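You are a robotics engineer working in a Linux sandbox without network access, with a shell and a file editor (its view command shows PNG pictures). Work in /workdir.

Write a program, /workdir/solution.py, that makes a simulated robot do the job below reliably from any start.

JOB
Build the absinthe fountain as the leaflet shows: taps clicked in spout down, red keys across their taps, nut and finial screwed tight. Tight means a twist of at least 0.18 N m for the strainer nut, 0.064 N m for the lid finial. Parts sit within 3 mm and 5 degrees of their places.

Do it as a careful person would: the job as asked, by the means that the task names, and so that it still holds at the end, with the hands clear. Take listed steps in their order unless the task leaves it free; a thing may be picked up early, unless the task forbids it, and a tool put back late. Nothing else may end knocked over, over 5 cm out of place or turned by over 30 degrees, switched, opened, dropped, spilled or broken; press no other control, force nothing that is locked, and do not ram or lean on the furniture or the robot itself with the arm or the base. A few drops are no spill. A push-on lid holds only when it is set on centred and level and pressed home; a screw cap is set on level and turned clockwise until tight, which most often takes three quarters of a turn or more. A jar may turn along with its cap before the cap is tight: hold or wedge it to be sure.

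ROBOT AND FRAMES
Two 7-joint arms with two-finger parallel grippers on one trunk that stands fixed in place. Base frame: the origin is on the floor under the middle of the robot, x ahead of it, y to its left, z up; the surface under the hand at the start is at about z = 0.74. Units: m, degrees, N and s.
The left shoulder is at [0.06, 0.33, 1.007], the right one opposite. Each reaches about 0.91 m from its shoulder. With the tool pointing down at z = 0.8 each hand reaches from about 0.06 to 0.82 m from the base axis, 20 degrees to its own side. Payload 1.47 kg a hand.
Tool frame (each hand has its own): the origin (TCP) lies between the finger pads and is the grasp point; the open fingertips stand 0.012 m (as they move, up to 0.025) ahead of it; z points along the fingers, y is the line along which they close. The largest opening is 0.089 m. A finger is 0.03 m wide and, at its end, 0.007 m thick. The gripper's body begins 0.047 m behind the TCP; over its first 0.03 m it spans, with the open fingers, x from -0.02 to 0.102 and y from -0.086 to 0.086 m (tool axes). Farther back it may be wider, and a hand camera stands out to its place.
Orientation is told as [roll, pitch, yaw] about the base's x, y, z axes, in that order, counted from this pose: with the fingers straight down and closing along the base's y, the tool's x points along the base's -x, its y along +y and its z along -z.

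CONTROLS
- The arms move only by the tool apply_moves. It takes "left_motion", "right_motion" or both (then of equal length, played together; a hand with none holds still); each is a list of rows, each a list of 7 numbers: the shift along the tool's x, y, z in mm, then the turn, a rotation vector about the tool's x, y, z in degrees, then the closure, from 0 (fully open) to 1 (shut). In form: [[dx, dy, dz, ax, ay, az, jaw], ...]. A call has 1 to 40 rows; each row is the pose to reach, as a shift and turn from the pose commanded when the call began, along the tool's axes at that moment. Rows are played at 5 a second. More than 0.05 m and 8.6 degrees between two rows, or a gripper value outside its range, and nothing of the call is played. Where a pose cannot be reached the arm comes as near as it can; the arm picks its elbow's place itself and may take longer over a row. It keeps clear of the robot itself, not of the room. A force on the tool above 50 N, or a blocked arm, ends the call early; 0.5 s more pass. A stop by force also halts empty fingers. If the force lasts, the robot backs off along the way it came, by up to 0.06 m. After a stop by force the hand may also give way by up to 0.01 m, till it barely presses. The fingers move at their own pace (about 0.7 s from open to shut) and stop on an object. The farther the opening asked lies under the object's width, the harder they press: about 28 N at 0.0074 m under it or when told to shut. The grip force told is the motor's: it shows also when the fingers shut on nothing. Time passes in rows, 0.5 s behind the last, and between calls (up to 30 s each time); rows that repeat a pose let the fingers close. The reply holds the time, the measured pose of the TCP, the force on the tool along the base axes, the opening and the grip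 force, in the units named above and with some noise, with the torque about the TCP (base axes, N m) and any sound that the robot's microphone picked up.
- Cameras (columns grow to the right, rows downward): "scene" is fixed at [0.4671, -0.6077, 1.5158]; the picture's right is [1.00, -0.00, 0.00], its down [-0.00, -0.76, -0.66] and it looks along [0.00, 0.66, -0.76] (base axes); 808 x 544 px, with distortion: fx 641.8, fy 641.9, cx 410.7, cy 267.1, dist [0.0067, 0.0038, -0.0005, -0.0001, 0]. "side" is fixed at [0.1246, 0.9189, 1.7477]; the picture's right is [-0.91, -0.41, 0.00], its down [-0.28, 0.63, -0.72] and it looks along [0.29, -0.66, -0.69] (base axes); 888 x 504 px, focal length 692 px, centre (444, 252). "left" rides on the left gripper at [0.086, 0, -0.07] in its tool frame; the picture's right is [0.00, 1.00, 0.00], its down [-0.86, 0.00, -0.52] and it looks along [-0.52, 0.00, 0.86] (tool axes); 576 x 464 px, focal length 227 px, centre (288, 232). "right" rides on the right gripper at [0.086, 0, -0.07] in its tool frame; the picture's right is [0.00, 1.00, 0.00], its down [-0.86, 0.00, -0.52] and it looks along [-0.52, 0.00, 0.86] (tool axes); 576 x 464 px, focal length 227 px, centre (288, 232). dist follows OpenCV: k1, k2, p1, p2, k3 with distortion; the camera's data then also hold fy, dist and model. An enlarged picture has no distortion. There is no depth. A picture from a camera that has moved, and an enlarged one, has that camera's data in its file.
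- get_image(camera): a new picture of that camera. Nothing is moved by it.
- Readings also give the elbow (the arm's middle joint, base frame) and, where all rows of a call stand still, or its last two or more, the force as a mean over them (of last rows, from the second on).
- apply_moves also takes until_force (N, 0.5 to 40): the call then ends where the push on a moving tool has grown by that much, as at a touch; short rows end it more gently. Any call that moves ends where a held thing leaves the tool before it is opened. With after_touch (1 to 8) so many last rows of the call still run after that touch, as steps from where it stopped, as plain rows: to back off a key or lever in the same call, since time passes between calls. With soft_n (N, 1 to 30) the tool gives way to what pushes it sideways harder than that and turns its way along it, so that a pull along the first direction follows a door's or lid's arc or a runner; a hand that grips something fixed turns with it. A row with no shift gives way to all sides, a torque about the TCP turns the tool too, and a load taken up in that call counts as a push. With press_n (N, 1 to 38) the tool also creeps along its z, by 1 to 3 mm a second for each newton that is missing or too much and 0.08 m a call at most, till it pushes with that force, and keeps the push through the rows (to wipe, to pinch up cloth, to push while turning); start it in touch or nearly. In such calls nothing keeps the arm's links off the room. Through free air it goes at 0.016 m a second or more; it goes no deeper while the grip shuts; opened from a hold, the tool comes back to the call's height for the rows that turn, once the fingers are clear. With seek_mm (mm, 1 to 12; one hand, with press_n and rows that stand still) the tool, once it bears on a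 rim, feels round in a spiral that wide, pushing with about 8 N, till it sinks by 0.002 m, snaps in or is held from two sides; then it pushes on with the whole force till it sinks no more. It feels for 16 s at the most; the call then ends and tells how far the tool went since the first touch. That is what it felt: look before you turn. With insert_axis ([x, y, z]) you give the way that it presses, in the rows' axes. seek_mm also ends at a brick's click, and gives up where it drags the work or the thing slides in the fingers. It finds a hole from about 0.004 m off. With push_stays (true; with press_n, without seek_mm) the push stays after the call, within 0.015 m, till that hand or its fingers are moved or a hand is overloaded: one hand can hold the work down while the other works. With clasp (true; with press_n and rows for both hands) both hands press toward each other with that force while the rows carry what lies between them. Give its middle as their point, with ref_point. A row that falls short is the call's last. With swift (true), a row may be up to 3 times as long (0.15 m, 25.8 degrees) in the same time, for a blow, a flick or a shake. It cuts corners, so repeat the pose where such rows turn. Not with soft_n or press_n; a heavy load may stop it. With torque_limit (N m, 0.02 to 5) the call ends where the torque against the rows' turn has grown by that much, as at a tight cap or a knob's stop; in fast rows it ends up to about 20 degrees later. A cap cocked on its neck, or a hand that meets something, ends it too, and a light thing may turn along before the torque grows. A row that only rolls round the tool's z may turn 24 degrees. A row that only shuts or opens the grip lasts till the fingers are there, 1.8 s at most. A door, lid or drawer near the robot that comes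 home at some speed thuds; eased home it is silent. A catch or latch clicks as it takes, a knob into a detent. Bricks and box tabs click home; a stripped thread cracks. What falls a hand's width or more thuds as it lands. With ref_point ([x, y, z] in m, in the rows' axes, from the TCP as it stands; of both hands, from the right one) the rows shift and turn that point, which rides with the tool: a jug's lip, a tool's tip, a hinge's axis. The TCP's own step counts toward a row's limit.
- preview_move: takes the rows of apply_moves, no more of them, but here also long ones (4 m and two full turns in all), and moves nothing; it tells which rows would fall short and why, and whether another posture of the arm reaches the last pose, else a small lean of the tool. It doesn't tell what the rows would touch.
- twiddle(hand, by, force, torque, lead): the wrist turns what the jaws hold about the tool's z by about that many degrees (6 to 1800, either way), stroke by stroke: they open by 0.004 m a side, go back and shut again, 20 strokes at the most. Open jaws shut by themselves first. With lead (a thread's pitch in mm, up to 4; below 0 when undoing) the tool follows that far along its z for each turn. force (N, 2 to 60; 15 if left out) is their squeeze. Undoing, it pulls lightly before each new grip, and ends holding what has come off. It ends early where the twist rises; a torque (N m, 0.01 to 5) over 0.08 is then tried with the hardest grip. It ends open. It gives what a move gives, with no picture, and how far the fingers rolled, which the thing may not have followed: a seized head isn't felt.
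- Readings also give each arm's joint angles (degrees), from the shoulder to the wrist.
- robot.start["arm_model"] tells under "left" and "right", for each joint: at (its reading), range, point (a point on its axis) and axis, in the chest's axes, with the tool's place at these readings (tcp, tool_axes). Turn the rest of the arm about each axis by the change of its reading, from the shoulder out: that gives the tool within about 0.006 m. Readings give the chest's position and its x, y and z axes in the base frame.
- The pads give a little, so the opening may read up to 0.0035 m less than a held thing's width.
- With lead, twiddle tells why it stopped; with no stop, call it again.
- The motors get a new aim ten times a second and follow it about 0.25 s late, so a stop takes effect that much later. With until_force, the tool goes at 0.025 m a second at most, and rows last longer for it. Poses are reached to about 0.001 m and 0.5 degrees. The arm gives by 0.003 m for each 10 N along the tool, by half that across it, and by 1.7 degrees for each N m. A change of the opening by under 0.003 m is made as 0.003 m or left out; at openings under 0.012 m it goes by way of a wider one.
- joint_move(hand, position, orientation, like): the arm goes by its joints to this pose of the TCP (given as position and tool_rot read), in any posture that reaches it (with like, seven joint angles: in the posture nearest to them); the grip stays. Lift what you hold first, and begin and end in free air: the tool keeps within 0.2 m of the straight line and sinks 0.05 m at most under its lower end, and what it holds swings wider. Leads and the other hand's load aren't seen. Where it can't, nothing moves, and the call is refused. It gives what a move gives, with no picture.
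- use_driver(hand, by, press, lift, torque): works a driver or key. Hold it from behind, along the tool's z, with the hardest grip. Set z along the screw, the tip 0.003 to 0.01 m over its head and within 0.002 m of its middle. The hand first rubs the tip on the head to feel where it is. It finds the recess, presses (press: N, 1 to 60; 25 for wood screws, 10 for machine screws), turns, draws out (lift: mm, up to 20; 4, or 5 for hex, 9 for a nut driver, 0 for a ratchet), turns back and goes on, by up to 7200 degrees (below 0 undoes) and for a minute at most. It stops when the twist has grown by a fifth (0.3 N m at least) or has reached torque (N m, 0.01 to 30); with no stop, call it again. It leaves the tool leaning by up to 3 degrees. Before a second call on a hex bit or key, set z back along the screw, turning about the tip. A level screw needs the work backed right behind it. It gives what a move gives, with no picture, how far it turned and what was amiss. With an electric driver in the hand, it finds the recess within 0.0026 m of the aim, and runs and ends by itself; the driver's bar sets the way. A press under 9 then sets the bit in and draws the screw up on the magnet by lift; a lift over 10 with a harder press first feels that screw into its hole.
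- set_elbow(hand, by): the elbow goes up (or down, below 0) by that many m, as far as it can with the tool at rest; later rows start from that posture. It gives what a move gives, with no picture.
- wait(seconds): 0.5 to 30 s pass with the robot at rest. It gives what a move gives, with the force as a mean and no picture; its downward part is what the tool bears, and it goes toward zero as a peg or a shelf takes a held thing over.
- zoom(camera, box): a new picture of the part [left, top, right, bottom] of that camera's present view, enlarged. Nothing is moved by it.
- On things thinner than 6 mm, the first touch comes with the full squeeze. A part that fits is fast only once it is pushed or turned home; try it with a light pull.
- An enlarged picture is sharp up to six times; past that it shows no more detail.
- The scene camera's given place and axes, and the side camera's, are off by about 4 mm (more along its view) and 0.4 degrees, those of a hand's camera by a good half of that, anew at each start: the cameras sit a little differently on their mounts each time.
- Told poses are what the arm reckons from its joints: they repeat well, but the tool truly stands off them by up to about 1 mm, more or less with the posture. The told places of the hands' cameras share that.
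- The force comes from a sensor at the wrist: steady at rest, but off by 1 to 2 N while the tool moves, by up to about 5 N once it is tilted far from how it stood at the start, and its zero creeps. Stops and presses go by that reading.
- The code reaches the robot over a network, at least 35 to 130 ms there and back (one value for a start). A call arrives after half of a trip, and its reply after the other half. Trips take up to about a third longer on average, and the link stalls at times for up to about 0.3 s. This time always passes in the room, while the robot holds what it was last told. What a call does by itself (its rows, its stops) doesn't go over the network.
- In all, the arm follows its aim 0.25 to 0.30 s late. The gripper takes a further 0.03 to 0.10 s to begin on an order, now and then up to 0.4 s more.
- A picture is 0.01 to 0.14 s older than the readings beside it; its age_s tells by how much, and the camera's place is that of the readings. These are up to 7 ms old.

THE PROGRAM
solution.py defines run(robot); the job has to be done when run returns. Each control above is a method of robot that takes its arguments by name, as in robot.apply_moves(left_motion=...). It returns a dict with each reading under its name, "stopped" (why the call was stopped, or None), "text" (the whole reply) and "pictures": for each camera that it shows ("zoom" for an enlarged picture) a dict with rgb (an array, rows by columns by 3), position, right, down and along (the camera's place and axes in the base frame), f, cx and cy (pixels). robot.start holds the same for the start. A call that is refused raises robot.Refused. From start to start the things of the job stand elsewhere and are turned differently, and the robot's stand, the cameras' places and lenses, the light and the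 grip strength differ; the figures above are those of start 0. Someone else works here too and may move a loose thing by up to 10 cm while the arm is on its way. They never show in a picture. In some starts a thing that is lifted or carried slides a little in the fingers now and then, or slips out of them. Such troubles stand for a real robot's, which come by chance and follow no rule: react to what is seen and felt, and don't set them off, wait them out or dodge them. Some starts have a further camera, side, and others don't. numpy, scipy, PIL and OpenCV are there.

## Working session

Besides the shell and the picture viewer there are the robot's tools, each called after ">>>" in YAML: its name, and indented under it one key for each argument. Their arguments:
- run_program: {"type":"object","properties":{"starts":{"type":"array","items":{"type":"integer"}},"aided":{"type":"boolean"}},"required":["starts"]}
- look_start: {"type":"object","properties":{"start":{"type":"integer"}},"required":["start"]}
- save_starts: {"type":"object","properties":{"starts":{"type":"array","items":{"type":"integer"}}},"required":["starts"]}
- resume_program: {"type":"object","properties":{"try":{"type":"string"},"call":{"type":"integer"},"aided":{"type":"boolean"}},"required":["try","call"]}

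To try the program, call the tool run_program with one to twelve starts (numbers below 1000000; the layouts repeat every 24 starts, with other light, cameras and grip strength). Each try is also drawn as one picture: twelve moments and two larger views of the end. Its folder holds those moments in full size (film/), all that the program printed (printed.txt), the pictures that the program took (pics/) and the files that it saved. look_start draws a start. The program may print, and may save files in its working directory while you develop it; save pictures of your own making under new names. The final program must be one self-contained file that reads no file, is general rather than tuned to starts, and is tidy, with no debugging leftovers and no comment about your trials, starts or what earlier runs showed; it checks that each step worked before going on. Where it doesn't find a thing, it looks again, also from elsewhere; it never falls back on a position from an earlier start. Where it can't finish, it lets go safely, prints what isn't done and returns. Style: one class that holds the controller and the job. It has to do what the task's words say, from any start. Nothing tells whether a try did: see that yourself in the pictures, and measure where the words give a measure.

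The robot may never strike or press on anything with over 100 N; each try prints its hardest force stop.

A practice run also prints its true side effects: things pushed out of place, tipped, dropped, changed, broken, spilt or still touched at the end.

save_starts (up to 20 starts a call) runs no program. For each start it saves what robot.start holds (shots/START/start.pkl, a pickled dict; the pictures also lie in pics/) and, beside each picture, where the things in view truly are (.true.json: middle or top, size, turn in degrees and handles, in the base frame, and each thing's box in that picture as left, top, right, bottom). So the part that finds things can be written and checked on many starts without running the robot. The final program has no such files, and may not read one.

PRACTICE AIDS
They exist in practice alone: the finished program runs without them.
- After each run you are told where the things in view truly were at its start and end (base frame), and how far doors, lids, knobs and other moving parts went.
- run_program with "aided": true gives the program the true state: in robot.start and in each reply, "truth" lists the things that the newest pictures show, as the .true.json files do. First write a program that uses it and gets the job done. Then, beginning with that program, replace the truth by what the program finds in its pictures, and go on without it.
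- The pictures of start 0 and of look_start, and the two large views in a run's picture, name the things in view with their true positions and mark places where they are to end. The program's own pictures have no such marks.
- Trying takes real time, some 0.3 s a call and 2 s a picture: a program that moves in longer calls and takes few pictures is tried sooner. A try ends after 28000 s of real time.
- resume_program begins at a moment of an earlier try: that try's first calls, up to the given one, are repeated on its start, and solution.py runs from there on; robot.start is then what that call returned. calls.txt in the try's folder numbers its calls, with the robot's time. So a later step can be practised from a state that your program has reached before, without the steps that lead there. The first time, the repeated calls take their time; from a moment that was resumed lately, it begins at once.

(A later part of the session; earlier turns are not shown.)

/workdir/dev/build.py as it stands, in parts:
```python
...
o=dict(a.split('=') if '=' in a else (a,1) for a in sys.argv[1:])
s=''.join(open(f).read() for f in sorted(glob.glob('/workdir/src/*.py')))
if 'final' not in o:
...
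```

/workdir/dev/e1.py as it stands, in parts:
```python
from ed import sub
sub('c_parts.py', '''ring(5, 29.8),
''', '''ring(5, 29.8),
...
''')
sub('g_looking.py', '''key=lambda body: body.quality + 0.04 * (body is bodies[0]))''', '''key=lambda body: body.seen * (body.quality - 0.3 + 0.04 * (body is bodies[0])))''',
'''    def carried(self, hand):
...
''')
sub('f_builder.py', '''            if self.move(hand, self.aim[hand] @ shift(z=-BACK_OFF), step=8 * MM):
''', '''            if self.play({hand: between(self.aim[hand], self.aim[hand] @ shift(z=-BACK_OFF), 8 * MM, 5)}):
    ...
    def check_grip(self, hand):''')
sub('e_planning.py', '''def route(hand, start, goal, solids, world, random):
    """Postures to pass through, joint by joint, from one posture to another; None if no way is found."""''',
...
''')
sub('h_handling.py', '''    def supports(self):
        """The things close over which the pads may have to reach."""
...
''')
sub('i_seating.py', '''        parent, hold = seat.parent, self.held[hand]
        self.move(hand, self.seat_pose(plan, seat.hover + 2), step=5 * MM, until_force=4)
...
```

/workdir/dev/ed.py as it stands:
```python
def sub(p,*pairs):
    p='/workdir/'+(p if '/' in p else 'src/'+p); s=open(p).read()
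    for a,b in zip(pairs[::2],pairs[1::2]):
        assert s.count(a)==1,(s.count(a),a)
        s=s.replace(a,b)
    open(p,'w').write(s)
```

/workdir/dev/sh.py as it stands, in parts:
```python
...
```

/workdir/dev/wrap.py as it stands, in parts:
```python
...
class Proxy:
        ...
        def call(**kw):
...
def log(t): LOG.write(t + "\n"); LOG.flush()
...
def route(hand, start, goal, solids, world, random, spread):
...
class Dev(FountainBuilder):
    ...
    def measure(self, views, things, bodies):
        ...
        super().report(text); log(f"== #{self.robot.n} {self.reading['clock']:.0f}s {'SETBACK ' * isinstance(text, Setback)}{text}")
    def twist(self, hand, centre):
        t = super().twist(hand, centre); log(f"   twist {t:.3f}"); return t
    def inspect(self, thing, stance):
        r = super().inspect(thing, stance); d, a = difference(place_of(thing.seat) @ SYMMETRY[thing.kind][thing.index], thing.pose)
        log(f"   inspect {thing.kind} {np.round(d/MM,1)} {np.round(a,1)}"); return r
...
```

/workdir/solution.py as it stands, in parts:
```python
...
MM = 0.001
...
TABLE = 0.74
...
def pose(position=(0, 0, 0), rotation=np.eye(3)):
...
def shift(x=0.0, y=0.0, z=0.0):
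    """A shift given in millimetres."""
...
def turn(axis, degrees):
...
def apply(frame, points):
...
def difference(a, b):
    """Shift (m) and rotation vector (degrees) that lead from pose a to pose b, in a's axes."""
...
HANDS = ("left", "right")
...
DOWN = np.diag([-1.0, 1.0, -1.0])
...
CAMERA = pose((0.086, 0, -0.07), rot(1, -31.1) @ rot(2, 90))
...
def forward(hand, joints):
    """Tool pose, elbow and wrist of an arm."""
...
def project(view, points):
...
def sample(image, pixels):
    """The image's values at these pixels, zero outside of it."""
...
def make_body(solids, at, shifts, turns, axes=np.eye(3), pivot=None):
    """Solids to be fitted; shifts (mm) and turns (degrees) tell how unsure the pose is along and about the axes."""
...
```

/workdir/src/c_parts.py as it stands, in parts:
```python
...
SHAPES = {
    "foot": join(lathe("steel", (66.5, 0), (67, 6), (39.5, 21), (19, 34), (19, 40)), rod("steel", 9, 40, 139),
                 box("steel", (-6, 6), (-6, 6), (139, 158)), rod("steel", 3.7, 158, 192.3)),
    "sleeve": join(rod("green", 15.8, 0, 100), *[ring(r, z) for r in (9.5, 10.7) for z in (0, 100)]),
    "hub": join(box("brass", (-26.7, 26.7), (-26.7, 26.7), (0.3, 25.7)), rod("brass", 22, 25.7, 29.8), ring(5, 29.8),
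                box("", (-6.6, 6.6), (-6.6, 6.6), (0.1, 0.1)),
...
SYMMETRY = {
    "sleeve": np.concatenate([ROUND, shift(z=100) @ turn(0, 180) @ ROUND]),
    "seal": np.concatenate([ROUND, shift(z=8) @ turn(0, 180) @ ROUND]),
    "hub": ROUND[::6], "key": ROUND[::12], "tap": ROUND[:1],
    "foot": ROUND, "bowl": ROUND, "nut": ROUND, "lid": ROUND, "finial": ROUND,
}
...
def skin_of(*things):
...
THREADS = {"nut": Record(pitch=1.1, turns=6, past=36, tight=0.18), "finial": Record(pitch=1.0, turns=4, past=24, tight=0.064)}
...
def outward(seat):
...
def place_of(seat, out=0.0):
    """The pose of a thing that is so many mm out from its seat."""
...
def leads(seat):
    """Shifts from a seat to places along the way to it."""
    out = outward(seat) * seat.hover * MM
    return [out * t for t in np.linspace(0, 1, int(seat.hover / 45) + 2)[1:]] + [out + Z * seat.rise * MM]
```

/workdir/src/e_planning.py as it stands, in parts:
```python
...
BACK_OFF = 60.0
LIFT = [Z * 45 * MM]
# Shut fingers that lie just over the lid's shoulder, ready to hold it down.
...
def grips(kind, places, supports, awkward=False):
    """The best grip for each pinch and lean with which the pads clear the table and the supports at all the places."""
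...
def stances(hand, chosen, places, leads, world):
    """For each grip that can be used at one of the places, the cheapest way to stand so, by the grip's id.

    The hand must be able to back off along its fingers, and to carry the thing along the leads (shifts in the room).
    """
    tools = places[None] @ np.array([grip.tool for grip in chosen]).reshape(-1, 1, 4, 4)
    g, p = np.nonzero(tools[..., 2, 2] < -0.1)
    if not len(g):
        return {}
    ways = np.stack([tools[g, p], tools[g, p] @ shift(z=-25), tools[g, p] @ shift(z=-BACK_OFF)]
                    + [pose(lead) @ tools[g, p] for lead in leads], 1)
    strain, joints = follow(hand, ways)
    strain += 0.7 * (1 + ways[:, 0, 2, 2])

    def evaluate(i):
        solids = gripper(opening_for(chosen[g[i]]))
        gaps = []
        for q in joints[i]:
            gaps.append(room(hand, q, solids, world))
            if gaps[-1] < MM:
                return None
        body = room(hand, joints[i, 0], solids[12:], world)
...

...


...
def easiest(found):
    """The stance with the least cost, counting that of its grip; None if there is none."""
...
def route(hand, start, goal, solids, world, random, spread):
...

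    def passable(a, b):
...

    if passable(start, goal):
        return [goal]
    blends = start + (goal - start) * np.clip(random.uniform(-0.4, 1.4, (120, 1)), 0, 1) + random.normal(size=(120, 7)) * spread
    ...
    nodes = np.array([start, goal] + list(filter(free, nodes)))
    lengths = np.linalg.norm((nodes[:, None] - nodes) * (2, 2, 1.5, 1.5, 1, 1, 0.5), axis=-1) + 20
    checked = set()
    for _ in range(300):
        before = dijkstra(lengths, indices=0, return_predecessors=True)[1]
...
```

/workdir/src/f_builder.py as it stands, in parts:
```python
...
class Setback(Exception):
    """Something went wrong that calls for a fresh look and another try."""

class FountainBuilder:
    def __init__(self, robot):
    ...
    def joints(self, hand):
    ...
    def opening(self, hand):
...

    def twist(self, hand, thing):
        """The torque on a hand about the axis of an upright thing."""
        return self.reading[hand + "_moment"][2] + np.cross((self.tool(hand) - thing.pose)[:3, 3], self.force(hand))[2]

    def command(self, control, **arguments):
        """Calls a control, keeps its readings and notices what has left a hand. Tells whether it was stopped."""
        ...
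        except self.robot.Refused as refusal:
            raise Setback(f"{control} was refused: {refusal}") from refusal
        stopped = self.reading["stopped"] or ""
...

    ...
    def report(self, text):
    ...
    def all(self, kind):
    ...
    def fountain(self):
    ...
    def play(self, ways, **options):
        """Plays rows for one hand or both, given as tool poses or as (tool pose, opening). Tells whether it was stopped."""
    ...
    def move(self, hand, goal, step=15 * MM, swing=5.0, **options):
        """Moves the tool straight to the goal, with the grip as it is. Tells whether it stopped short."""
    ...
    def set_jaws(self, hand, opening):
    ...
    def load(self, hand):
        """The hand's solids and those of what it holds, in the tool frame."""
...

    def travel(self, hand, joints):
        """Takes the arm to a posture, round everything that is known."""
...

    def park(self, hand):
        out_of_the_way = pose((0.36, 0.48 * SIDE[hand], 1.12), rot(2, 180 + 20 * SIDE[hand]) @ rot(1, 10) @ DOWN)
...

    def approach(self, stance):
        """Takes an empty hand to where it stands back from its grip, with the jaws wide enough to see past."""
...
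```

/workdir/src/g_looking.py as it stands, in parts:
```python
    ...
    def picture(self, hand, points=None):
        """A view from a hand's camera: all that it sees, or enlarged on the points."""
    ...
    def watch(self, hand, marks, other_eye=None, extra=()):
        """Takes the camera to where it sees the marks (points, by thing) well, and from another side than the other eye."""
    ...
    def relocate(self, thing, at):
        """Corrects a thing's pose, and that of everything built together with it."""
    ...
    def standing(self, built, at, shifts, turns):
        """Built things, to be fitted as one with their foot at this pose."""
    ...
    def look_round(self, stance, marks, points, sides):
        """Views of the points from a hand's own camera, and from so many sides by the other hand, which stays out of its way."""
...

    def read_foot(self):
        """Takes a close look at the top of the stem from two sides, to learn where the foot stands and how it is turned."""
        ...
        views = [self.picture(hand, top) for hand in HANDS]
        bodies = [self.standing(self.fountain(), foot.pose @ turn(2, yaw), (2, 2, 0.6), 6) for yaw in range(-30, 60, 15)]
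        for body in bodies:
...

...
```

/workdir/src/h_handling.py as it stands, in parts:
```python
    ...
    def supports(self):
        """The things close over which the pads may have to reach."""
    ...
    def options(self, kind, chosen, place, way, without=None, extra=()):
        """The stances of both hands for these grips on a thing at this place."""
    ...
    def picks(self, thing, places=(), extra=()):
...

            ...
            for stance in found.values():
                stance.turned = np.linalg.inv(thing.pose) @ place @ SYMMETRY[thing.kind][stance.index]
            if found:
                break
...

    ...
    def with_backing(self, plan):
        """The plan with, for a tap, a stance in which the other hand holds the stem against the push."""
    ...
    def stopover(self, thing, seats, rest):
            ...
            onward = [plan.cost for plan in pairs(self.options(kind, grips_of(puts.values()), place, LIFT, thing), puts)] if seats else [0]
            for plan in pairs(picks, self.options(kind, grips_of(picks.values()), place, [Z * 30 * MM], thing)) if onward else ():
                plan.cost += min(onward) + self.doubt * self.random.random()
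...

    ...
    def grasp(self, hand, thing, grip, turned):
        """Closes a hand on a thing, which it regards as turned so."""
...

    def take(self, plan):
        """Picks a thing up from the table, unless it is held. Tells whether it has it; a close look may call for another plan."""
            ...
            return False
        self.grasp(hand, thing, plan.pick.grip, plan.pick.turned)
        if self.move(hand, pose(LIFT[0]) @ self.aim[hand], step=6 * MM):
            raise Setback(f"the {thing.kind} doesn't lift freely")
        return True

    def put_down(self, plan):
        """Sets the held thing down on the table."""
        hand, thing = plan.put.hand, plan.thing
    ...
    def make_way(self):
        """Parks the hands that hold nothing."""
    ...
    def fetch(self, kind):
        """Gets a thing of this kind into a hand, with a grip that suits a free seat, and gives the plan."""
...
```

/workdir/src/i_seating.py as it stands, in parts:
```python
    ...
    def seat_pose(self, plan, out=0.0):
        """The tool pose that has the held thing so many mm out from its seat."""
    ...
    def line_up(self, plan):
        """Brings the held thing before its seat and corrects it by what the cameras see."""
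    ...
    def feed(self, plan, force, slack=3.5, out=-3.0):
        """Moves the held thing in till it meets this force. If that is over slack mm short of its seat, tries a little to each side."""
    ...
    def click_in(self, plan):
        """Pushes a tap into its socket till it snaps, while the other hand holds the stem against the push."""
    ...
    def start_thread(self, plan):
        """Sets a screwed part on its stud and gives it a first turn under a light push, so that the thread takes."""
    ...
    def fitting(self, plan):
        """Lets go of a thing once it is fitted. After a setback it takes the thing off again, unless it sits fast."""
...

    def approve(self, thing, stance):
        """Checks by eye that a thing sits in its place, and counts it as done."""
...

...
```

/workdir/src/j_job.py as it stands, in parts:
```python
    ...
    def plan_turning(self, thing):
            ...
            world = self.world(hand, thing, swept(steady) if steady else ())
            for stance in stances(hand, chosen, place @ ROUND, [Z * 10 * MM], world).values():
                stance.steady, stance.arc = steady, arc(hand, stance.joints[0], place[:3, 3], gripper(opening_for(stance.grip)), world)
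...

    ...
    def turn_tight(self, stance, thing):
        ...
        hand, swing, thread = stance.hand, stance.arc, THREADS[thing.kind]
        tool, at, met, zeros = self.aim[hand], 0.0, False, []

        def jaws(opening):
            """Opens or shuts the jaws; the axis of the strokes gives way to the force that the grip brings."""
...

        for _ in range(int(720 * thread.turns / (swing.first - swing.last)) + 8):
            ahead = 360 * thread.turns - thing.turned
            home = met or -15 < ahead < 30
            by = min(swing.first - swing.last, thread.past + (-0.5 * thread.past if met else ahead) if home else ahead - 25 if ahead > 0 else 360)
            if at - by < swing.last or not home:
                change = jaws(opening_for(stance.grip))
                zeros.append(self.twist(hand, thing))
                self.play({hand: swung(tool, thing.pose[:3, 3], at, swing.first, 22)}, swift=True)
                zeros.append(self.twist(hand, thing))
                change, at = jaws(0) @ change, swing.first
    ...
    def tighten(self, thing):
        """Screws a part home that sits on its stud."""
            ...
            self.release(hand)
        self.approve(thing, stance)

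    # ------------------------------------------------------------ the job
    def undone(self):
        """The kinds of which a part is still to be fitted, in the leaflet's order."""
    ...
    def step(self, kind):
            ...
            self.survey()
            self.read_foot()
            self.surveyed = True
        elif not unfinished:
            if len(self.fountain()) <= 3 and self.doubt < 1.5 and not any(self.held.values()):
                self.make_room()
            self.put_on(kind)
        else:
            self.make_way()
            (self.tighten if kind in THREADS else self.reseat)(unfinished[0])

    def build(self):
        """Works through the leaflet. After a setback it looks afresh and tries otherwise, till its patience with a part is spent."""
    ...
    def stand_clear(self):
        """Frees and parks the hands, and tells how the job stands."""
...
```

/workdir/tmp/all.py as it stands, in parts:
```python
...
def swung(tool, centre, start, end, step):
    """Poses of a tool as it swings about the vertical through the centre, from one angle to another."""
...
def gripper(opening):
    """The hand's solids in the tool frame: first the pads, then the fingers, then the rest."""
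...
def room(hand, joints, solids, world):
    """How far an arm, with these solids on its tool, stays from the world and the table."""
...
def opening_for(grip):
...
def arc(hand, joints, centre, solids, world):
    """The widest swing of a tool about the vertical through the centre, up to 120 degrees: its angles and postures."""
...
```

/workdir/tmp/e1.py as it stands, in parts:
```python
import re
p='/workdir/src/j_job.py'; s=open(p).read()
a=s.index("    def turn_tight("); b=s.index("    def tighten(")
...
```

```bash
cd /workdir/dev && python3 - <<'EOF'
from ed import sub
import re
def between(f,a,b,new):
    p='/workdir/src/'+f; s=open(p).read(); i=s.index(a); j=s.index(b,i) if b else len(s); open(p,'w').write(s[:i]+new+s[j:])
# routes
sub('e_planning.py','''    if passable(start, goal):
        return [goal]''','''    if not spread and passable(start, goal):
        return [goal]''','''axis=-1) + 20
    checked = set()''','''axis=-1) + 20
    lengths[0, 1] = lengths[1, 0] = 0
    checked = set()''',
'LIFT = [Z * 45 * MM]','LIFT = [shift(z=45)]',
'along the leads (shifts in the room)','along the leads (moves in the room)',
'[pose(lead) @ tools[g, p] for lead in leads]','[lead @ tools[g, p] for lead in leads]')
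sub('c_parts.py','''    """Shifts from a seat to places along the way to it."""''','''    """Moves from a seat to places along the way to it."""''',
'''    return [out * t for t in np.linspace(0, 1, int(seat.hover / 45) + 2)[1:]] + [out + Z * seat.rise * MM]''',
'''    return [pose(out * t) for t in np.linspace(0, 1, int(seat.hover / 45) + 2)[1:]] + [pose(out + Z * seat.rise * MM)]''')
sub('h_handling.py','[Z * 30 * MM]','[shift(z=30)]','pose(LIFT[0]) @ self.aim[hand]','LIFT[0] @ self.aim[hand]')
sub('j_job.py','[Z * 10 * MM]','[shift(z=10)]')
sub('f_builder.py','''class FountainBuilder:''','''class Refusal(Setback):
    """The robot has refused a call."""


class FountainBuilder:''','raise Setback(f"{control} was refused','raise Refusal(f"{control} was refused')
between('f_builder.py','    def travel(','    def park(','''    def pass_to(self, hand, goal):
        """Turns the joints evenly to a posture. Tells whether the robot went along."""
        start = self.joints(hand)
        count = int(np.ceil((np.abs(goal - start) / (35, 35, 50, 45, 60, 60, 120)).max() - 0.005))
        for q in np.linspace(start, goal, count + 1)[1:]:
            tool = forward(hand, q)[0]
            turned = Rotation.from_matrix(tool[:3, :3] @ DOWN).as_euler("xyz", degrees=True)
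            stopped = True
            try:
                stopped = self.command("joint_move", hand=hand, position=tool[:3, 3].tolist(), orientation=turned.tolist(), like=q.tolist())
            except Refusal:
                return False
            finally:
                self.aim[hand] = self.tool(hand) if stopped else tool
            if stopped:
                raise Setback(f"the {hand} arm was stopped on its way")
        return True

    def travel(self, hand, joints):
        """Takes the arm to a posture, round everything that is known."""
        solids, world = self.load(hand), self.world(hand)
        for spread in (0, 12, 25, 40):
            way = route(hand, self.joints(hand), joints, solids, world, self.random, spread)
            if way and all(self.pass_to(hand, goal) for goal in way):
                return
        raise Setback(f"no way for the {hand} arm")

''')
# turning
between('j_job.py','''            ahead = 360 * thread.turns''','''                change = jaws(opening_for''','''            ahead = 360 * thread.turns - thing.turned
            home = met or -15 < ahead < 30
            if home:
                by = min(span, thread.past / 2 if met else ahead + thread.past)
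            else:
                by = min(span, ahead - 25) if ahead > 0 else span
            if not (met and at - by >= swing.last):
''')
sub('j_job.py','''        tool, at, met, zeros = self.aim[hand], 0.0, False, []''','''        tool, span, at, met, zeros = self.aim[hand], swing.first - swing.last, 0.0, False, []''',
'int(720 * thread.turns / (swing.first - swing.last)) + 8','int(720 * thread.turns / span) + 8',
'''        self.approve(thing, stance)
''','''        self.read_foot()
        thing.tight = True
        if thing.kind == "finial":
            for key in self.all("key"):
                key.done = False
        if not self.approve(thing, stance):
            raise Setback(f"the {thing.kind} is tight before it is home")
'''.replace("        thing.tight = True\n",""))
# looking
between('g_looking.py','    def read_foot(','        bodies = [self.standing(self.fountain()','''    def look_closely(self, marks, points):
        """Views of the points from two sides, one by each hand."""
        self.watch("left", marks)
        self.watch("right", marks, apply(self.tool("left"), CAMERA[:3, 3]))
        return [self.picture(hand, points) for hand in HANDS]

    def read_foot(self):
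        """Takes a close look at the top of the stem, to learn where the foot stands and how it is turned."""
        foot = self.foot
        foot.built = True
        top = skin_of(*self.fountain())
        top = top[np.abs(top[:, 2] - TABLE - 0.16) < 0.035]
        views = self.look_closely([(foot, top)], top)
''')
between('g_looking.py','    def inspect(',None,'''    def read_key(self, key, views):
        """Finds which way a key's wing points. Tells whether there is anything red."""
        bodies = [make_body(SHAPES["key"], key.pose @ turn(2, yaw), 1.5, (1, 1, 6)) for yaw in range(-80, 100, 20)]
        for body in bodies:
            self.measure(views, [key], [body])
        key.pose = max(bodies, key=lambda body: body.quality).pose
        wing = apply(key.pose, shift(np.arange(-8, 9, 2), 0, 26)[:, :3, 3])
        return any(np.median(sample(view.colours[..., 0], project(view, wing))) > 0.5 for view in views)

    def inspect(self, thing, stance=None):
        """Measures where a built thing sits; tells how far (mm) and by how much (degrees) it is out of its seat.

        With a stance, that hand looks from where it is.
        """
        others = [other for other in self.fountain() if other is not thing]
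        skin, rest = skin_of(thing), skin_of(*others)
        marks, points = [(thing, skin)], np.vstack([skin, rest[cKDTree(skin).query(rest)[0] < 35 * MM]])
        views = self.look_round(stance, marks, points, 1 + (self.doubt > 0)) if stance else self.look_closely(marks, points)
        there = thing.kind != "key" or self.read_key(thing, views)
        fixed = self.standing(others, self.foot.pose, (1.5, 1.5, 1), 1)
        seated = make_body(SHAPES[thing.kind], thing.pose, 1.5, (1, 1, 3))
        self.measure(views, self.fountain(), [fixed, seated])
        if not there or min(fixed.quality, seated.quality) < 0.3:
            thing.built = fixed.quality < 0.3 or not self.doubt
            raise Setback(f"the {thing.kind} isn't seen in its place")
        self.relocate(self.foot, fixed.pose)
        differences = [difference(place, seated.pose) for place in place_of(thing.seat) @ SYMMETRY[thing.kind]]
        thing.index = np.argmin([np.linalg.norm(r) for _, r in differences])
        thing.pose, (d, r) = seated.pose, differences[thing.index]
        if len(differences) > 4:
            r = r[:2]
        return np.linalg.norm(d) / MM, np.linalg.norm(r)
''')
between('i_seating.py','    def approve(',None,'''    def approve(self, thing, stance=None, strict=True):
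        """Checks by eye whether a thing sits in its place, and if so counts it as done."""
        gap, askew = self.inspect(thing, stance)
        thing.done = gap < 3 and askew < (3 if strict and not self.doubt else 4.5)
        if thing.done:
            thing.pose = place_of(thing.seat) @ SYMMETRY[thing.kind][thing.index]
        self.report(f"the {thing.kind} {'sits' if thing.done else 'is off its seat'}: {gap:.1f} mm, {askew:.1f} degrees")
        return thing.done

    def bring_home(self, plan):
        """Takes the held thing the last of the way."""
        if plan.thing.kind == "tap":
            self.click_in(plan)
        elif plan.thing.kind in THREADS:
            self.start_thread(plan)
        else:
            self.feed(plan, 6)

    def put_on(self, kind):
        """Brings a part of this kind from the table to its seat."""
        plan = self.fetch(kind)
        self.travel(plan.put.hand, plan.put.joints[-1])
        with self.fitting(plan):
            self.line_up(plan)
            self.bring_home(plan)
        if kind not in THREADS:
            self.approve(plan.thing, plan.put)

    def set_right(self, thing):
        """Grips a part that is off its seat and moves it there, or a good part of the way."""
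        thing.pose, thing.index = thing.pose @ np.linalg.inv(SYMMETRY[thing.kind][thing.index]), 0
        out = max((thing.pose - place_of(thing.seat))[:3, 3] @ outward(thing.seat) / MM, 0)
        way = between(thing.pose, place_of(thing.seat, out), 1, 30)
        lead = way[0] @ np.linalg.inv(thing.pose)
        put = easiest(self.options(thing.kind, grips(thing.kind, [thing.pose], self.supports()), thing.pose, [lead], thing).values())
        plan = put and self.with_backing(Record(thing=thing, seat=thing.seat, put=put, cost=0))
        if not plan:
            raise Setback(f"no hand can get at the {thing.kind}")
        self.approach(put)
        if self.approve(thing, put):
            return
        self.grasp(put.hand, thing, put.grip, SYMMETRY[thing.kind][put.index])
        with self.fitting(plan):
            self.move(put.hand, self.seat_pose(plan, out) if len(way) == 1 else lead @ self.aim[put.hand], step=2 * MM, swing=2, until_force=8)
            if len(way) == 1:
                self.bring_home(plan)

    def reseat(self, thing):
        """Looks at a part that may be off its seat, and sets it right while it is."""
        for attempt in range(5):
            if thing.done or self.approve(thing, strict=attempt < 2):
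                return
            self.make_way()
            self.set_right(thing)
        raise Setback(f"the {thing.kind} won't sit")
''')
sub('wrap.py' if False else 'j_job.py','(self.tighten if kind in THREADS else self.reseat)','(self.tighten if kind in THREADS else self.reseat)')
s=open('wrap.py').read()
s=s.replace('''    def twist(self, hand, centre):
        t = super().twist(hand, centre); log(f"   twist {t:.3f}"); return t
''','''    def twist(self, hand, thing):
        t = super().twist(hand, thing)
        if self.jaws[hand] == 0: log(f"   twist {t:.3f} from {thing.turned:.0f}")
        return t
''').replace("def inspect(self, thing, stance):","def inspect(self, thing, stance=None):")
open('wrap.py','w').write(s)
EOF
cd ..; python3 dev/build.py final && python3 -m pyflakes solution.py 2>/dev/null; sed -n '/def turn_tight/,/def undone/p' src/j_job.py
```

```text
106774 bytes 2139 lines
    def turn_tight(self, stance, thing):
        """Turns a gripped part clockwise, stroke by stroke, till it is tight. The stroke that draws it home goes through in one."""
        hand, swing, thread = stance.hand, stance.arc, THREADS[thing.kind]
        tool, span, at, met, zeros = self.aim[hand], swing.first - swing.last, 0.0, False, []

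        def jaws(opening):
            """Opens or shuts the jaws; the axis of the strokes gives way to the force that the grip brings."""
            before = self.force(hand)
            self.set_jaws(hand, opening)
            return pose(0.15 * MM * (before - self.force(hand)) * (1 if opening else -1))

        for _ in range(int(720 * thread.turns / span) + 8):
            ahead = 360 * thread.turns - thing.turned
            home = met or -15 < ahead < 30
            if home:
                by = min(span, thread.past / 2 if met else ahead + thread.past)
            else:
                by = min(span, ahead - 25) if ahead > 0 else span
            if not (met and at - by >= swing.last):
                change = jaws(opening_for(stance.grip))
                zeros.append(self.twist(hand, thing))
                self.play({hand: swung(tool, thing.pose[:3, 3], at, swing.first, 22)}, swift=True)
                zeros.append(self.twist(hand, thing))
                change, at = jaws(0) @ change, swing.first
                tool, thing.pose = change @ tool, change @ thing.pose
                self.check_grip(hand)
            lower = shift(z=-thread.pitch * np.clip(ahead, 0, by) / 360)
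            tool, thing.pose = lower @ tool, lower @ thing.pose
            options = {"swift": True} if home else {"torque_limit": 1.2 * thread.tight}
            stopped = self.play({hand: swung(tool, thing.pose[:3, 3], at, at - by, 22 if home else 8.4)}, **options)
            reached, twist = heading(self.aim[hand][:3, :3] @ tool[0, :3]), self.twist(hand, thing) - np.mean(zeros)
            thing.turned, at = thing.turned + at - reached, reached
            if home and twist > 1.1 * thread.tight + 0.025:
                self.report(f"the {thing.kind} is tight at {twist:.2f} N m")
                return
            met = stopped or twist > 0.3 * thread.tight + 0.025
        raise Setback(f"the {thing.kind} doesn't get tight")

    def tighten(self, thing):
        """Screws a part home that sits on its stud."""
        stance = self.plan_turning(thing)
        planned = place_of(thing.seat)[:3, 3]
        self.approach(stance)
        self.inspect(thing, stance)
        if stance.steady:
            self.hold_down(stance.steady, pose(place_of(thing.seat)[:3, 3] - planned) @ stance.steady.tool)
        else:
            self.park(OTHER[stance.hand])
        self.close_on(stance.hand, pose(thing.pose[:3, 3] - planned) @ stance.tool, stance.grip)
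        self.turn_tight(stance, thing)
        for hand in (stance.hand, OTHER[stance.hand]):
            self.release(hand)
        self.read_foot()
        if thing.kind == "finial":
            for key in self.all("key"):
                key.done = False
        if not self.approve(thing, stance):
            raise Setback(f"the {thing.kind} is tight before it is home")

    # ------------------------------------------------------------ the job

    def undone(self):
```

```bash
cd /workdir && grep -n "take nut\|closed to" runs/043_start11/log.txt | cut -c1-200; n=$(grep -n "take nut" runs/043_start11/log.txt | head -1 | cut -d: -f1); sed -n "$n,$((n+16))p" runs/043_start11/log.txt | cut -c1-220; ls runs/043_start11/m*nut*.jpg | head
```

```text
941:== take nut at [ 0.782 -0.119  0.751] w=25.6 right lean 38 cost 2.5 -> right lean 50 cost 1.4 STOPOVER
953:== #1061 1868s SETBACK the right hand closed to 30 mm instead of 25.6
993:== take nut at [ 0.78  -0.108  0.75 ] w=25.6 right lean 38 cost 1.9 -> right lean 50 cost 1.4 STOPOVER
1005:== #1118 2014s SETBACK the right hand closed to 30 mm instead of 25.6
1048:== take nut at [ 0.777 -0.1    0.749] w=25.6 right lean 38 cost 1.8 -> right lean 50 cost 1.5 STOPOVER
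1061:== #1179 2157s SETBACK the right hand closed to 30 mm instead of 25.6
== take nut at [ 0.782 -0.119  0.751] w=25.6 right lean 38 cost 2.5 -> right lean 50 cost 1.4 STOPOVER
#1051 1854.7 apply [(2,[0.0,0.0,0.0,0.0,-0.0,-0.0,0.2])]  r p=[361.0,-479.5,1119.9] r=[0.0,9.8,159.9] F=[-0.4,0.0,-0.1] M=[-0.03,-0.04,0.02] w=70.1  
#1052 1856.2 joint   r p=[553.4,-427.6,1081.3] r=[-0.5,8.4,-159.8] F=[-0.2,-0.2,-0.2] M=[0.0,-0.03,0.01] w=70.1  
#1053 1857.6 joint   r p=[705.1,-318.4,968.9] r=[-5.3,18.9,-125.1] F=[-0.3,0.3,-0.3] M=[-0.04,-0.03,-0.01] w=70.1  
#1054 1859.8 joint   r p=[784.4,-216.9,818.4] r=[0.2,38.0,-99.7] F=[-0.3,0.2,-0.1] M=[-0.04,-0.02,-0.01] w=70.1  
   m1056_91_nut q=0.70/176 d=[-1.0,2.3,-0.4] r=[0.0,0.0,-0.1]
   m1056_92_nut q=0.36/196 d=[-1.3,3.3,0.1] r=[-0.0,0.0,0.4]
#1057 1862.2 apply [(1,[1.4,-1.5,6.6,-0.1,0.0,0.1,0.2])]  r p=[784.2,-211.6,814.5] r=[0.2,38.0,-99.7] F=[-0.1,0.2,0.0] M=[-0.05,0.0,0.0] w=70.1  
#1058 1863.1 apply [(2,[0.0,0.0,0.0,-0.0,-0.0,-0.0,0.2])]  r p=[784.1,-211.4,814.5] r=[0.2,38.0,-99.7] F=[-0.3,0.5,0.0] M=[-0.08,-0.03,-0.01] w=70.1  
#1059 1865.7 apply [(10,[0.0,0.0,47.0,-0.0,-0.0,-0.0,0.2])] {'until_force': 6} r p=[789.6,-182.5,777.7] r=[0.2,38.0,-99.6] F=[-0.1,0.3,-0.2] M=[-0.06,-0.01,0.0] w=70.1  
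#1060 1867.0 apply [(4,[0.0,0.0,8.0,0.0,-0.0,-0.0,0.2])] {'until_force': 6} r p=[790.0,-178.2,771.0] r=[0.2,38.0,-99.7] F=[-0.3,0.3,0.0] M=[-0.06,-0.02,-0.01] w=70.1  
#1061 1868.4 apply [(2,[-0.0,0.0,0.0,-0.0,0.0,-0.0,1.0])]  r p=[790.1,-178.5,771.3] r=[0.2,38.0,-99.7] F=[-0.4,0.2,-0.1] M=[-0.05,0.0,0.0] w=30.4  
== #1061 1868s SETBACK the right hand closed to 30 mm instead of 25.6
#1062 1869.7 apply [(2,[-0.0,0.0,0.0,-0.0,0.0,-0.0,0.2])]  r p=[790.2,-178.5,771.3] r=[0.2,38.0,-99.7] F=[-0.2,0.4,-0.3] M=[-0.04,-0.02,-0.01] w=69.6  
#1063 1871.9 apply [(8,[-0.0,0.0,-60.0,-0.0,0.0,-0.0,0.2])]  r p=[783.3,-214.1,818.3] r=[0.2,38.0,-99.7] F=[-0.3,0.2,-0.4] M=[-0.01,-0.04,-0.02] w=69.6  
== step nut at call 1063 clock 1871.9 real 2275 cpu 547
#1064 1874.2 joint   r p=[702.3,-317.7,965.8] r=[-4.7,18.9,-124.8] F=[-0.5,0.2,-0.1] M=[-0.06,-0.06,-0.01] w=69.6  
runs/043_start11/m1056_91_nut.jpg
runs/043_start11/m1056_92_nut.jpg
runs/043_start11/m1113_00_nut.jpg
runs/043_start11/m1113_99_nut.jpg
runs/043_start11/m1174_07_nut.jpg
runs/043_start11/m1174_08_nut.jpg
```

```bash
cd /workdir && python3 dev/sh.py 1500 3 runs/043_start11/m1056_91_nut.jpg runs/043_start11/m1113_99_nut.jpg runs/043_start11/m1174_07_nut.jpg; grep "survey" runs/043_start11/log.txt | tail -3 | cut -c1-300; ls runs/043_start11/film | tail -5
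```

```text
   survey foot(687,88,0;0.62) bowl(818,344,0;0.42) lid(673,283,0;0.72) nut(782,-119,88;0.65) key(587,-135,0;0.51) finial(680,-158,100;0.59) tap holder(529,202,0;0.75) key holder(521,-45,0;0.78) seal(591,-207,0;0.71)
   survey foot(686,88,0;0.62) lid(673,284,0;0.69) nut(780,-108,88;0.65) finial(679,-156,100;0.56) tap holder(529,203,0;0.75) key holder(521,-45,0;0.76)
   survey foot(687,88,0;0.62) lid(673,283,0;0.72) nut(777,-100,88;0.53) finial(681,-158,100;0.55) tap holder(529,202,0;0.76) key holder(522,-46,0;0.71)
07_933s.png
08_1149s.png
09_1444s.png
10_1792s.png
11_2160s.png
```

View /workdir/tmp/s.png

```text
read_image /workdir/tmp/s.png failed: ret.returncode=1, ret.stderr=b'convert: the picture is 4500x1208 pixels; each side may be at most 4096\n'
```

```bash
cd /workdir && python3 dev/sh.py 500 3 runs/043_start11/m1056_91_nut.jpg runs/043_start11/m1113_99_nut.jpg runs/043_start11/m1174_07_nut.jpg
```

```text
(no output)
```

View /workdir/tmp/s.png

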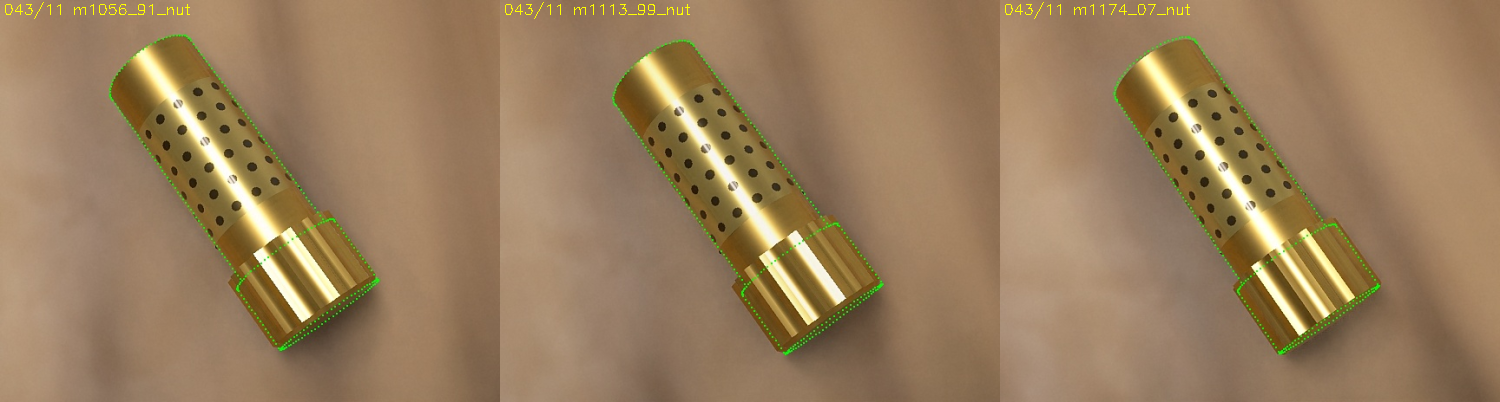

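```bash
cd /workdir/dev && python3 - <<'EOF'
from ed import sub
sub('h_handling.py','''                stance.turned = np.linalg.inv(thing.pose) @ place @ SYMMETRY[thing.kind][stance.index]
''','''                stance.turned, stance.askew = np.linalg.inv(thing.pose) @ place @ SYMMETRY[thing.kind][stance.index], askew
''','''        self.grasp(hand, thing, plan.pick.grip, plan.pick.turned)
        if self.move(hand, LIFT''','''        try:
            self.grasp(hand, thing, plan.pick.grip, plan.pick.turned)
        except Setback:
            if plan.pick.askew and not self.jaws[hand]:
                self.twirl(hand, thing, plan.pick.askew)
            raise
        if self.move(hand, LIFT''','''    def take(self, plan):''','''    def twirl(self, hand, thing, degrees):
        """Turns a thing on the table that is caught askew between the pads, as far as there is room."""
        centre = apply(self.tool(hand), (0, 0, 0.015))
        swing = arc(hand, self.joints(hand), centre, gripper(self.opening(hand))[12:], self.world(hand, thing))
        self.play({hand: swung(self.aim[hand], centre, 0, np.clip(degrees, swing.last, swing.first), 5)}, until_force=6)

    def take(self, plan):''')
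sub('j_job.py','''        self.read_foot()
        if thing.kind == "finial":
            for key in self.all("key"):
                key.done = False
        if not self.approve(thing, stance):
            raise Setback(f"the {thing.kind} is tight before it is home")
''','''        if not self.approve(thing, stance, strict=False):
            raise Setback(f"the {thing.kind} is tight before it is home")
        if not self.undone():
            for key in self.all("key"):
                key.done = False
        self.read_foot()
''')
EOF
cat > x_fin.py <<'EOF'
def tr(b):
    T = b.robot._r.get_image(camera="scene")["truth"]; T = T.get("things", []) if isinstance(T, dict) else T
    d = {}
    for t in T:
        n = t["name"].split()[-1]; m = t.get("centre") or t.get("top")
        if n in ("key", "hub", "nut", "bowl", "foot", "lid", "finial") and m[2] > 0.8: d.setdefault(n, []).append(round(t["yaw"]))
        if n == "finial": d["z"] = m[2]
    return str(d).replace(", ", ",").replace("'", "")
_tw = Dev.twist
def twist(self, hand, thing):
    t = _tw(self, hand, thing)
    if self.jaws[hand] == 0 and (thing.kind == "finial" or thing.turned > 1900): r = self.reading; log(f"X {t:.3f} {tr(self)}"); self.reading = r
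    return t
Dev.twist = twist
def main(b):
    b.all("nut")[0].turned = 120
    b.build(); b.stand_clear()
    log("X END " + tr(b))
    thing = b.all("finial")[0]
    def curve(self, stance, thing):
        hand, swing, tool = stance.hand, stance.arc, self.aim[stance.hand]; at = 0
        for k in range(14):
            if k == 0 or at - 10 < swing.last:
                self.set_jaws(hand, opening_for(stance.grip)); self.play({hand: swung(tool, thing.pose[:3, 3], at, swing.first, 22)}, swift=True); at = swing.first
                log(f"X zero {self.twist(hand, thing):.3f}"); self.set_jaws(hand, 0)
            self.play({hand: swung(tool, thing.pose[:3, 3], at, at - 10, 22)}, swift=True); at -= 10; self.twist(hand, thing)
        raise KeyboardInterrupt
    Dev.turn_tight = curve
    b.tighten(thing)
EOF
cd ..; python3 dev/build.py state=runs/043_start8/s1258_nut.pkl main=dev/x_fin.py doubt=2
```

```text
179375 bytes 2271 lines
```

>>> resume_program:
  try: "043_start8"
  call: 1258
  aided: true

```text
start 8: the program ran to its end; ended at 4265 s after 706 calls; force stops 0; side effects: none; picture: runs/051_start8/film.png
truly, at the start (base frame, m): stem sleeve middle [0.637, -0.027, 0.79], turned -6.0 degrees; tap hub middle [0.635, -0.116, 0.755], turned 0.0 degrees; tap key middle [0.525, -0.083, 0.756], turned 171.0 degrees; tap key middle [0.693, -0.236, 0.756], turned -102.0 degrees; tap key middle [0.68, -0.191, 0.756], turned -71.0 degrees; tap key middle [0.496, 0.086, 0.756], turned 32.0 degrees; bowl seal middle [0.879, -0.082, 0.744], turned -26.0 degrees; fountain bowl middle [0.684, 0.292, 0.782], turned -163.0 degrees; fountain lid middle [0.546, 0.247, 0.765], turned 94.0 degrees; drip tap middle [0.414, 0.322, 0.761], turned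 -91.0 degrees; drip tap middle [0.413, 0.27, 0.761], turned -91.0 degrees; drip tap middle [0.412, 0.218, 0.761], turned -91.0 degrees; drip tap middle [0.411, 0.166, 0.761], turned -91.0 degrees; strainer nut middle [0.742, 0.045, 0.752], turned -99.0 degrees; lid finial middle [0.707, -0.096, 0.751], turned 118.0 degrees; tap holder middle [0.418, 0.244, 0.748], turned -91.0 degrees
truly, at the end (base frame, m): stem sleeve middle [0.621, 0.091, 0.83], turned -11.0 degrees; tap hub middle [0.621, 0.09, 0.895], turned 0.0 degrees; tap key middle [0.621, 0.162, 0.906], turned 4.0 degrees; tap key middle [0.406, 0.081, 0.747], turned -74.0 degrees; tap key middle [0.621, 0.019, 0.906], turned 8.0 degrees; tap key middle [0.692, 0.091, 0.906], turned 91.0 degrees; bowl seal middle [0.621, 0.09, 0.914], turned -18.0 degrees; fountain bowl middle [0.621, 0.091, 0.961], turned -168.0 degrees; fountain lid middle [0.622, 0.091, 1.022], turned 70.0 degrees; drip tap middle [0.556, 0.09, 0.886], turned -90.0 degrees; drip tap middle [0.62, 0.15, 0.889], turned -180.0 degrees; drip tap middle [0.621, 0.031, 0.889], turned 0.0 degrees; drip tap middle [0.68, 0.091, 0.889], turned 90.0 degrees; lid finial middle [0.622, 0.091, 1.053], turned -128.0 degrees; carrying post middle [0.42, 0.535, 0.825], turned 90.0 degrees; juniper bitters bottle middle [0.51, 0.535, 0.792], turned 0.0 degrees
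2739 s: the nut is tight at 0.27 N m
2752 s: the nut sits: 0.8 mm, 0.6 degrees
2882 s: the lid sits: 0.4 mm, 0.2 degrees
3101 s: the finial is tight at 0.12 N m
3117 s: the finial sits: 0.2 mm, 0.2 degrees
3187 s: the key is off its seat: 0.8 mm, 5.2 degrees
3225 s: the key sits: 0.5 mm, 1.5 degrees
3264 s: the key is off its seat: 3.0 mm, 3.7 degrees
3287 s: no hand can get at the key
3410 s: the key is off its seat: 2.1 mm, 7.0 degrees
3430 s: no hand can get at the key
3548 s: the key sits: 0.8 mm, 1.9 degrees
3580 s: the key isn't seen in its place
3708 s: the key isn't seen in its place
3853 s: the key is off its seat: 0.7 mm, 7.0 degrees
3897 s: the key sits: 0.6 mm, 2.4 degrees
3927 s: no hand can get the key to its seat
4037 s: no hand can get the key to its seat
4152 s: no hand can get the key to its seat
4265 s: no hand can get the key to its seat
calls 1950 real 2722 cpu 955
```

```bash
cd /workdir; grep -h "^X\|^==\|inspect\|Error\|  File" runs/051_start8/log.txt | cut -c1-170 | head -90
```

```text
== step nut at call 1258 clock 2555.3 real 0 cpu 1
== turning left lean 10 arc 70..-50 cost 4.1
   inspect nut [-0.5 -0.7  6.6] [-0.   0.6  2. ]
X 0.048 {hub: [0],key: [4,3,91],bowl: [-168],nut: [-179],z: 0.751,foot: [-90]}
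X 0.050 {hub: [0],key: [4,3,91],bowl: [-168],nut: [86],z: 0.751,foot: [-90]}
X 0.240 {hub: [0],key: [4,3,91],bowl: [-168],nut: [39],z: 0.751,foot: [-90]}
X 0.289 {hub: [0],key: [4,2,91],bowl: [-168],nut: [34],z: 0.751,foot: [-90]}
== #1351 2739s the nut is tight at 0.27 N m
   inspect nut [-0.3 -0.7 -0.3] [0.1 0.6 2.2]
== #1360 2752s the nut sits: 0.8 mm, 0.6 degrees
== step lid at call 1371 clock 2775.8 real 480 cpu 81
== take lid at [0.547 0.248 0.738] w=22 left lean 10 cost 1.5 -> left lean 10 cost 0.8 
   inspect lid [-0.1 -0.3 -0.3] [0.  0.2 0.9]
== #1415 2882s the lid sits: 0.4 mm, 0.2 degrees
== step finial at call 1415 clock 2882.2 real 582 cpu 105
== take finial at [ 0.723 -0.094  0.756] w=23 right lean 20 cost 1.9 -> right lean 80 cost 1.9 
== step finial at call 1454 clock 2965.6 real 682 cpu 116
== turning left lean 10 arc 70..-50 cost 5.9
   inspect finial [0.1 0.  3.3] [-0.2 -0.4 -1.3]
X 0.033 {hub: [0],key: [4,2,91],bowl: [-168],lid: [69],finial: [110],z: 1.056,foot: [-90]}
X 0.028 {hub: [0],key: [4,2,91],bowl: [-169],lid: [70],finial: [-10],z: 1.055,foot: [-90]}
X 0.040 {hub: [0],key: [4,2,91],bowl: [-169],lid: [69],finial: [-130],z: 1.055,foot: [-90]}
X 0.040 {hub: [0],key: [4,2,91],bowl: [-169],lid: [70],finial: [110],z: 1.054,foot: [-90]}
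X 0.029 {hub: [0],key: [4,2,91],bowl: [-169],lid: [70],finial: [-10],z: 1.054,foot: [-90]}
X 0.008 {hub: [0],key: [4,2,91],bowl: [-169],lid: [70],finial: [-130],z: 1.054,foot: [-90]}
X 0.016 {hub: [0],key: [4,2,91],bowl: [-169],lid: [70],finial: [110],z: 1.053,foot: [-90]}
X 0.012 {hub: [0],key: [4,2,91],bowl: [-169],lid: [70],finial: [-10],z: 1.053,foot: [-90]}
X -0.039 {hub: [0],key: [4,2,91],bowl: [-169],lid: [70],finial: [-117],z: 1.053,foot: [-90]}
X 0.137 {hub: [0],key: [4,2,91],bowl: [-169],lid: [70],finial: [-129],z: 1.053,foot: [-90]}
== #1521 3101s the finial is tight at 0.12 N m
   inspect finial [0.1 0.1 0.2] [ 0.  -0.2 -2.4]
== #1532 3117s the finial sits: 0.2 mm, 0.2 degrees
== step key at call 1541 clock 3134.2 real 1303 cpu 195
   inspect key [-0.   0.2 -0.7] [-0.4 -0.5  5.2]
== #1555 3187s the key is off its seat: 0.8 mm, 5.2 degrees
   inspect key [0.1 0.4 0.2] [ 0.6 -0.4  1.4]
== #1569 3225s the key sits: 0.5 mm, 1.5 degrees
== step key at call 1569 clock 3225.0 real 1382 cpu 223
   inspect key [2.3 0.6 1.8] [ 3.7 -0.2 -0.2]
== #1583 3264s the key is off its seat: 3.0 mm, 3.7 degrees
== #1588 3287s SETBACK no hand can get at the key
== step key at call 1588 clock 3287.0 real 1437 cpu 242
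== step key at call 1624 clock 3354.1 real 1527 cpu 292
   inspect key [-0.8 -1.   1.7] [-4.9 -1.5 -4.8]
== #1640 3410s the key is off its seat: 2.1 mm, 7.0 degrees
== #1646 3430s SETBACK no hand can get at the key
== step key at call 1646 clock 3430.5 real 1589 cpu 307
== step key at call 1680 clock 3498.3 real 1698 cpu 375
   inspect key [ 0.2  0.8 -0.2] [ 1.3 -1.3  0.4]
== #1692 3548s the key sits: 0.8 mm, 1.9 degrees
== step key at call 1692 clock 3548.3 real 1738 cpu 390
== #1705 3580s SETBACK the key isn't seen in its place
== step key at call 1705 clock 3579.8 real 1771 cpu 405
== step key at call 1742 clock 3658.3 real 1895 cpu 488
== #1755 3708s SETBACK the key isn't seen in its place
== step key at call 1755 clock 3708.1 real 1939 cpu 506
== step key at call 1788 clock 3798.5 real 2102 cpu 620
   inspect key [-0.3 -0.6 -0.3] [-0.6 -1.   6.9]
== #1802 3853s the key is off its seat: 0.7 mm, 7.0 degrees
   inspect key [-0.3  0.1  0.5] [-1.8  0.5  1.5]
== #1822 3897s the key sits: 0.6 mm, 2.4 degrees
== step key at call 1822 clock 3896.7 real 2195 cpu 656
== #1828 3927s SETBACK no hand can get the key to its seat
== step key at call 1828 clock 3927.4 real 2215 cpu 659
== step key at call 1863 clock 3998.2 real 2330 cpu 729
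== #1868 4037s SETBACK no hand can get the key to its seat
== step key at call 1868 clock 4037.3 real 2359 cpu 733
== step key at call 1904 clock 4111.7 real 2516 cpu 841
== #1909 4152s SETBACK no hand can get the key to its seat
== step key at call 1909 clock 4151.6 real 2544 cpu 845
== step key at call 1945 clock 4224.6 real 2696 cpu 951
== #1950 4265s SETBACK no hand can get the key to its seat
== step key at call 1950 clock 4264.8 real 2722 cpu 955
```

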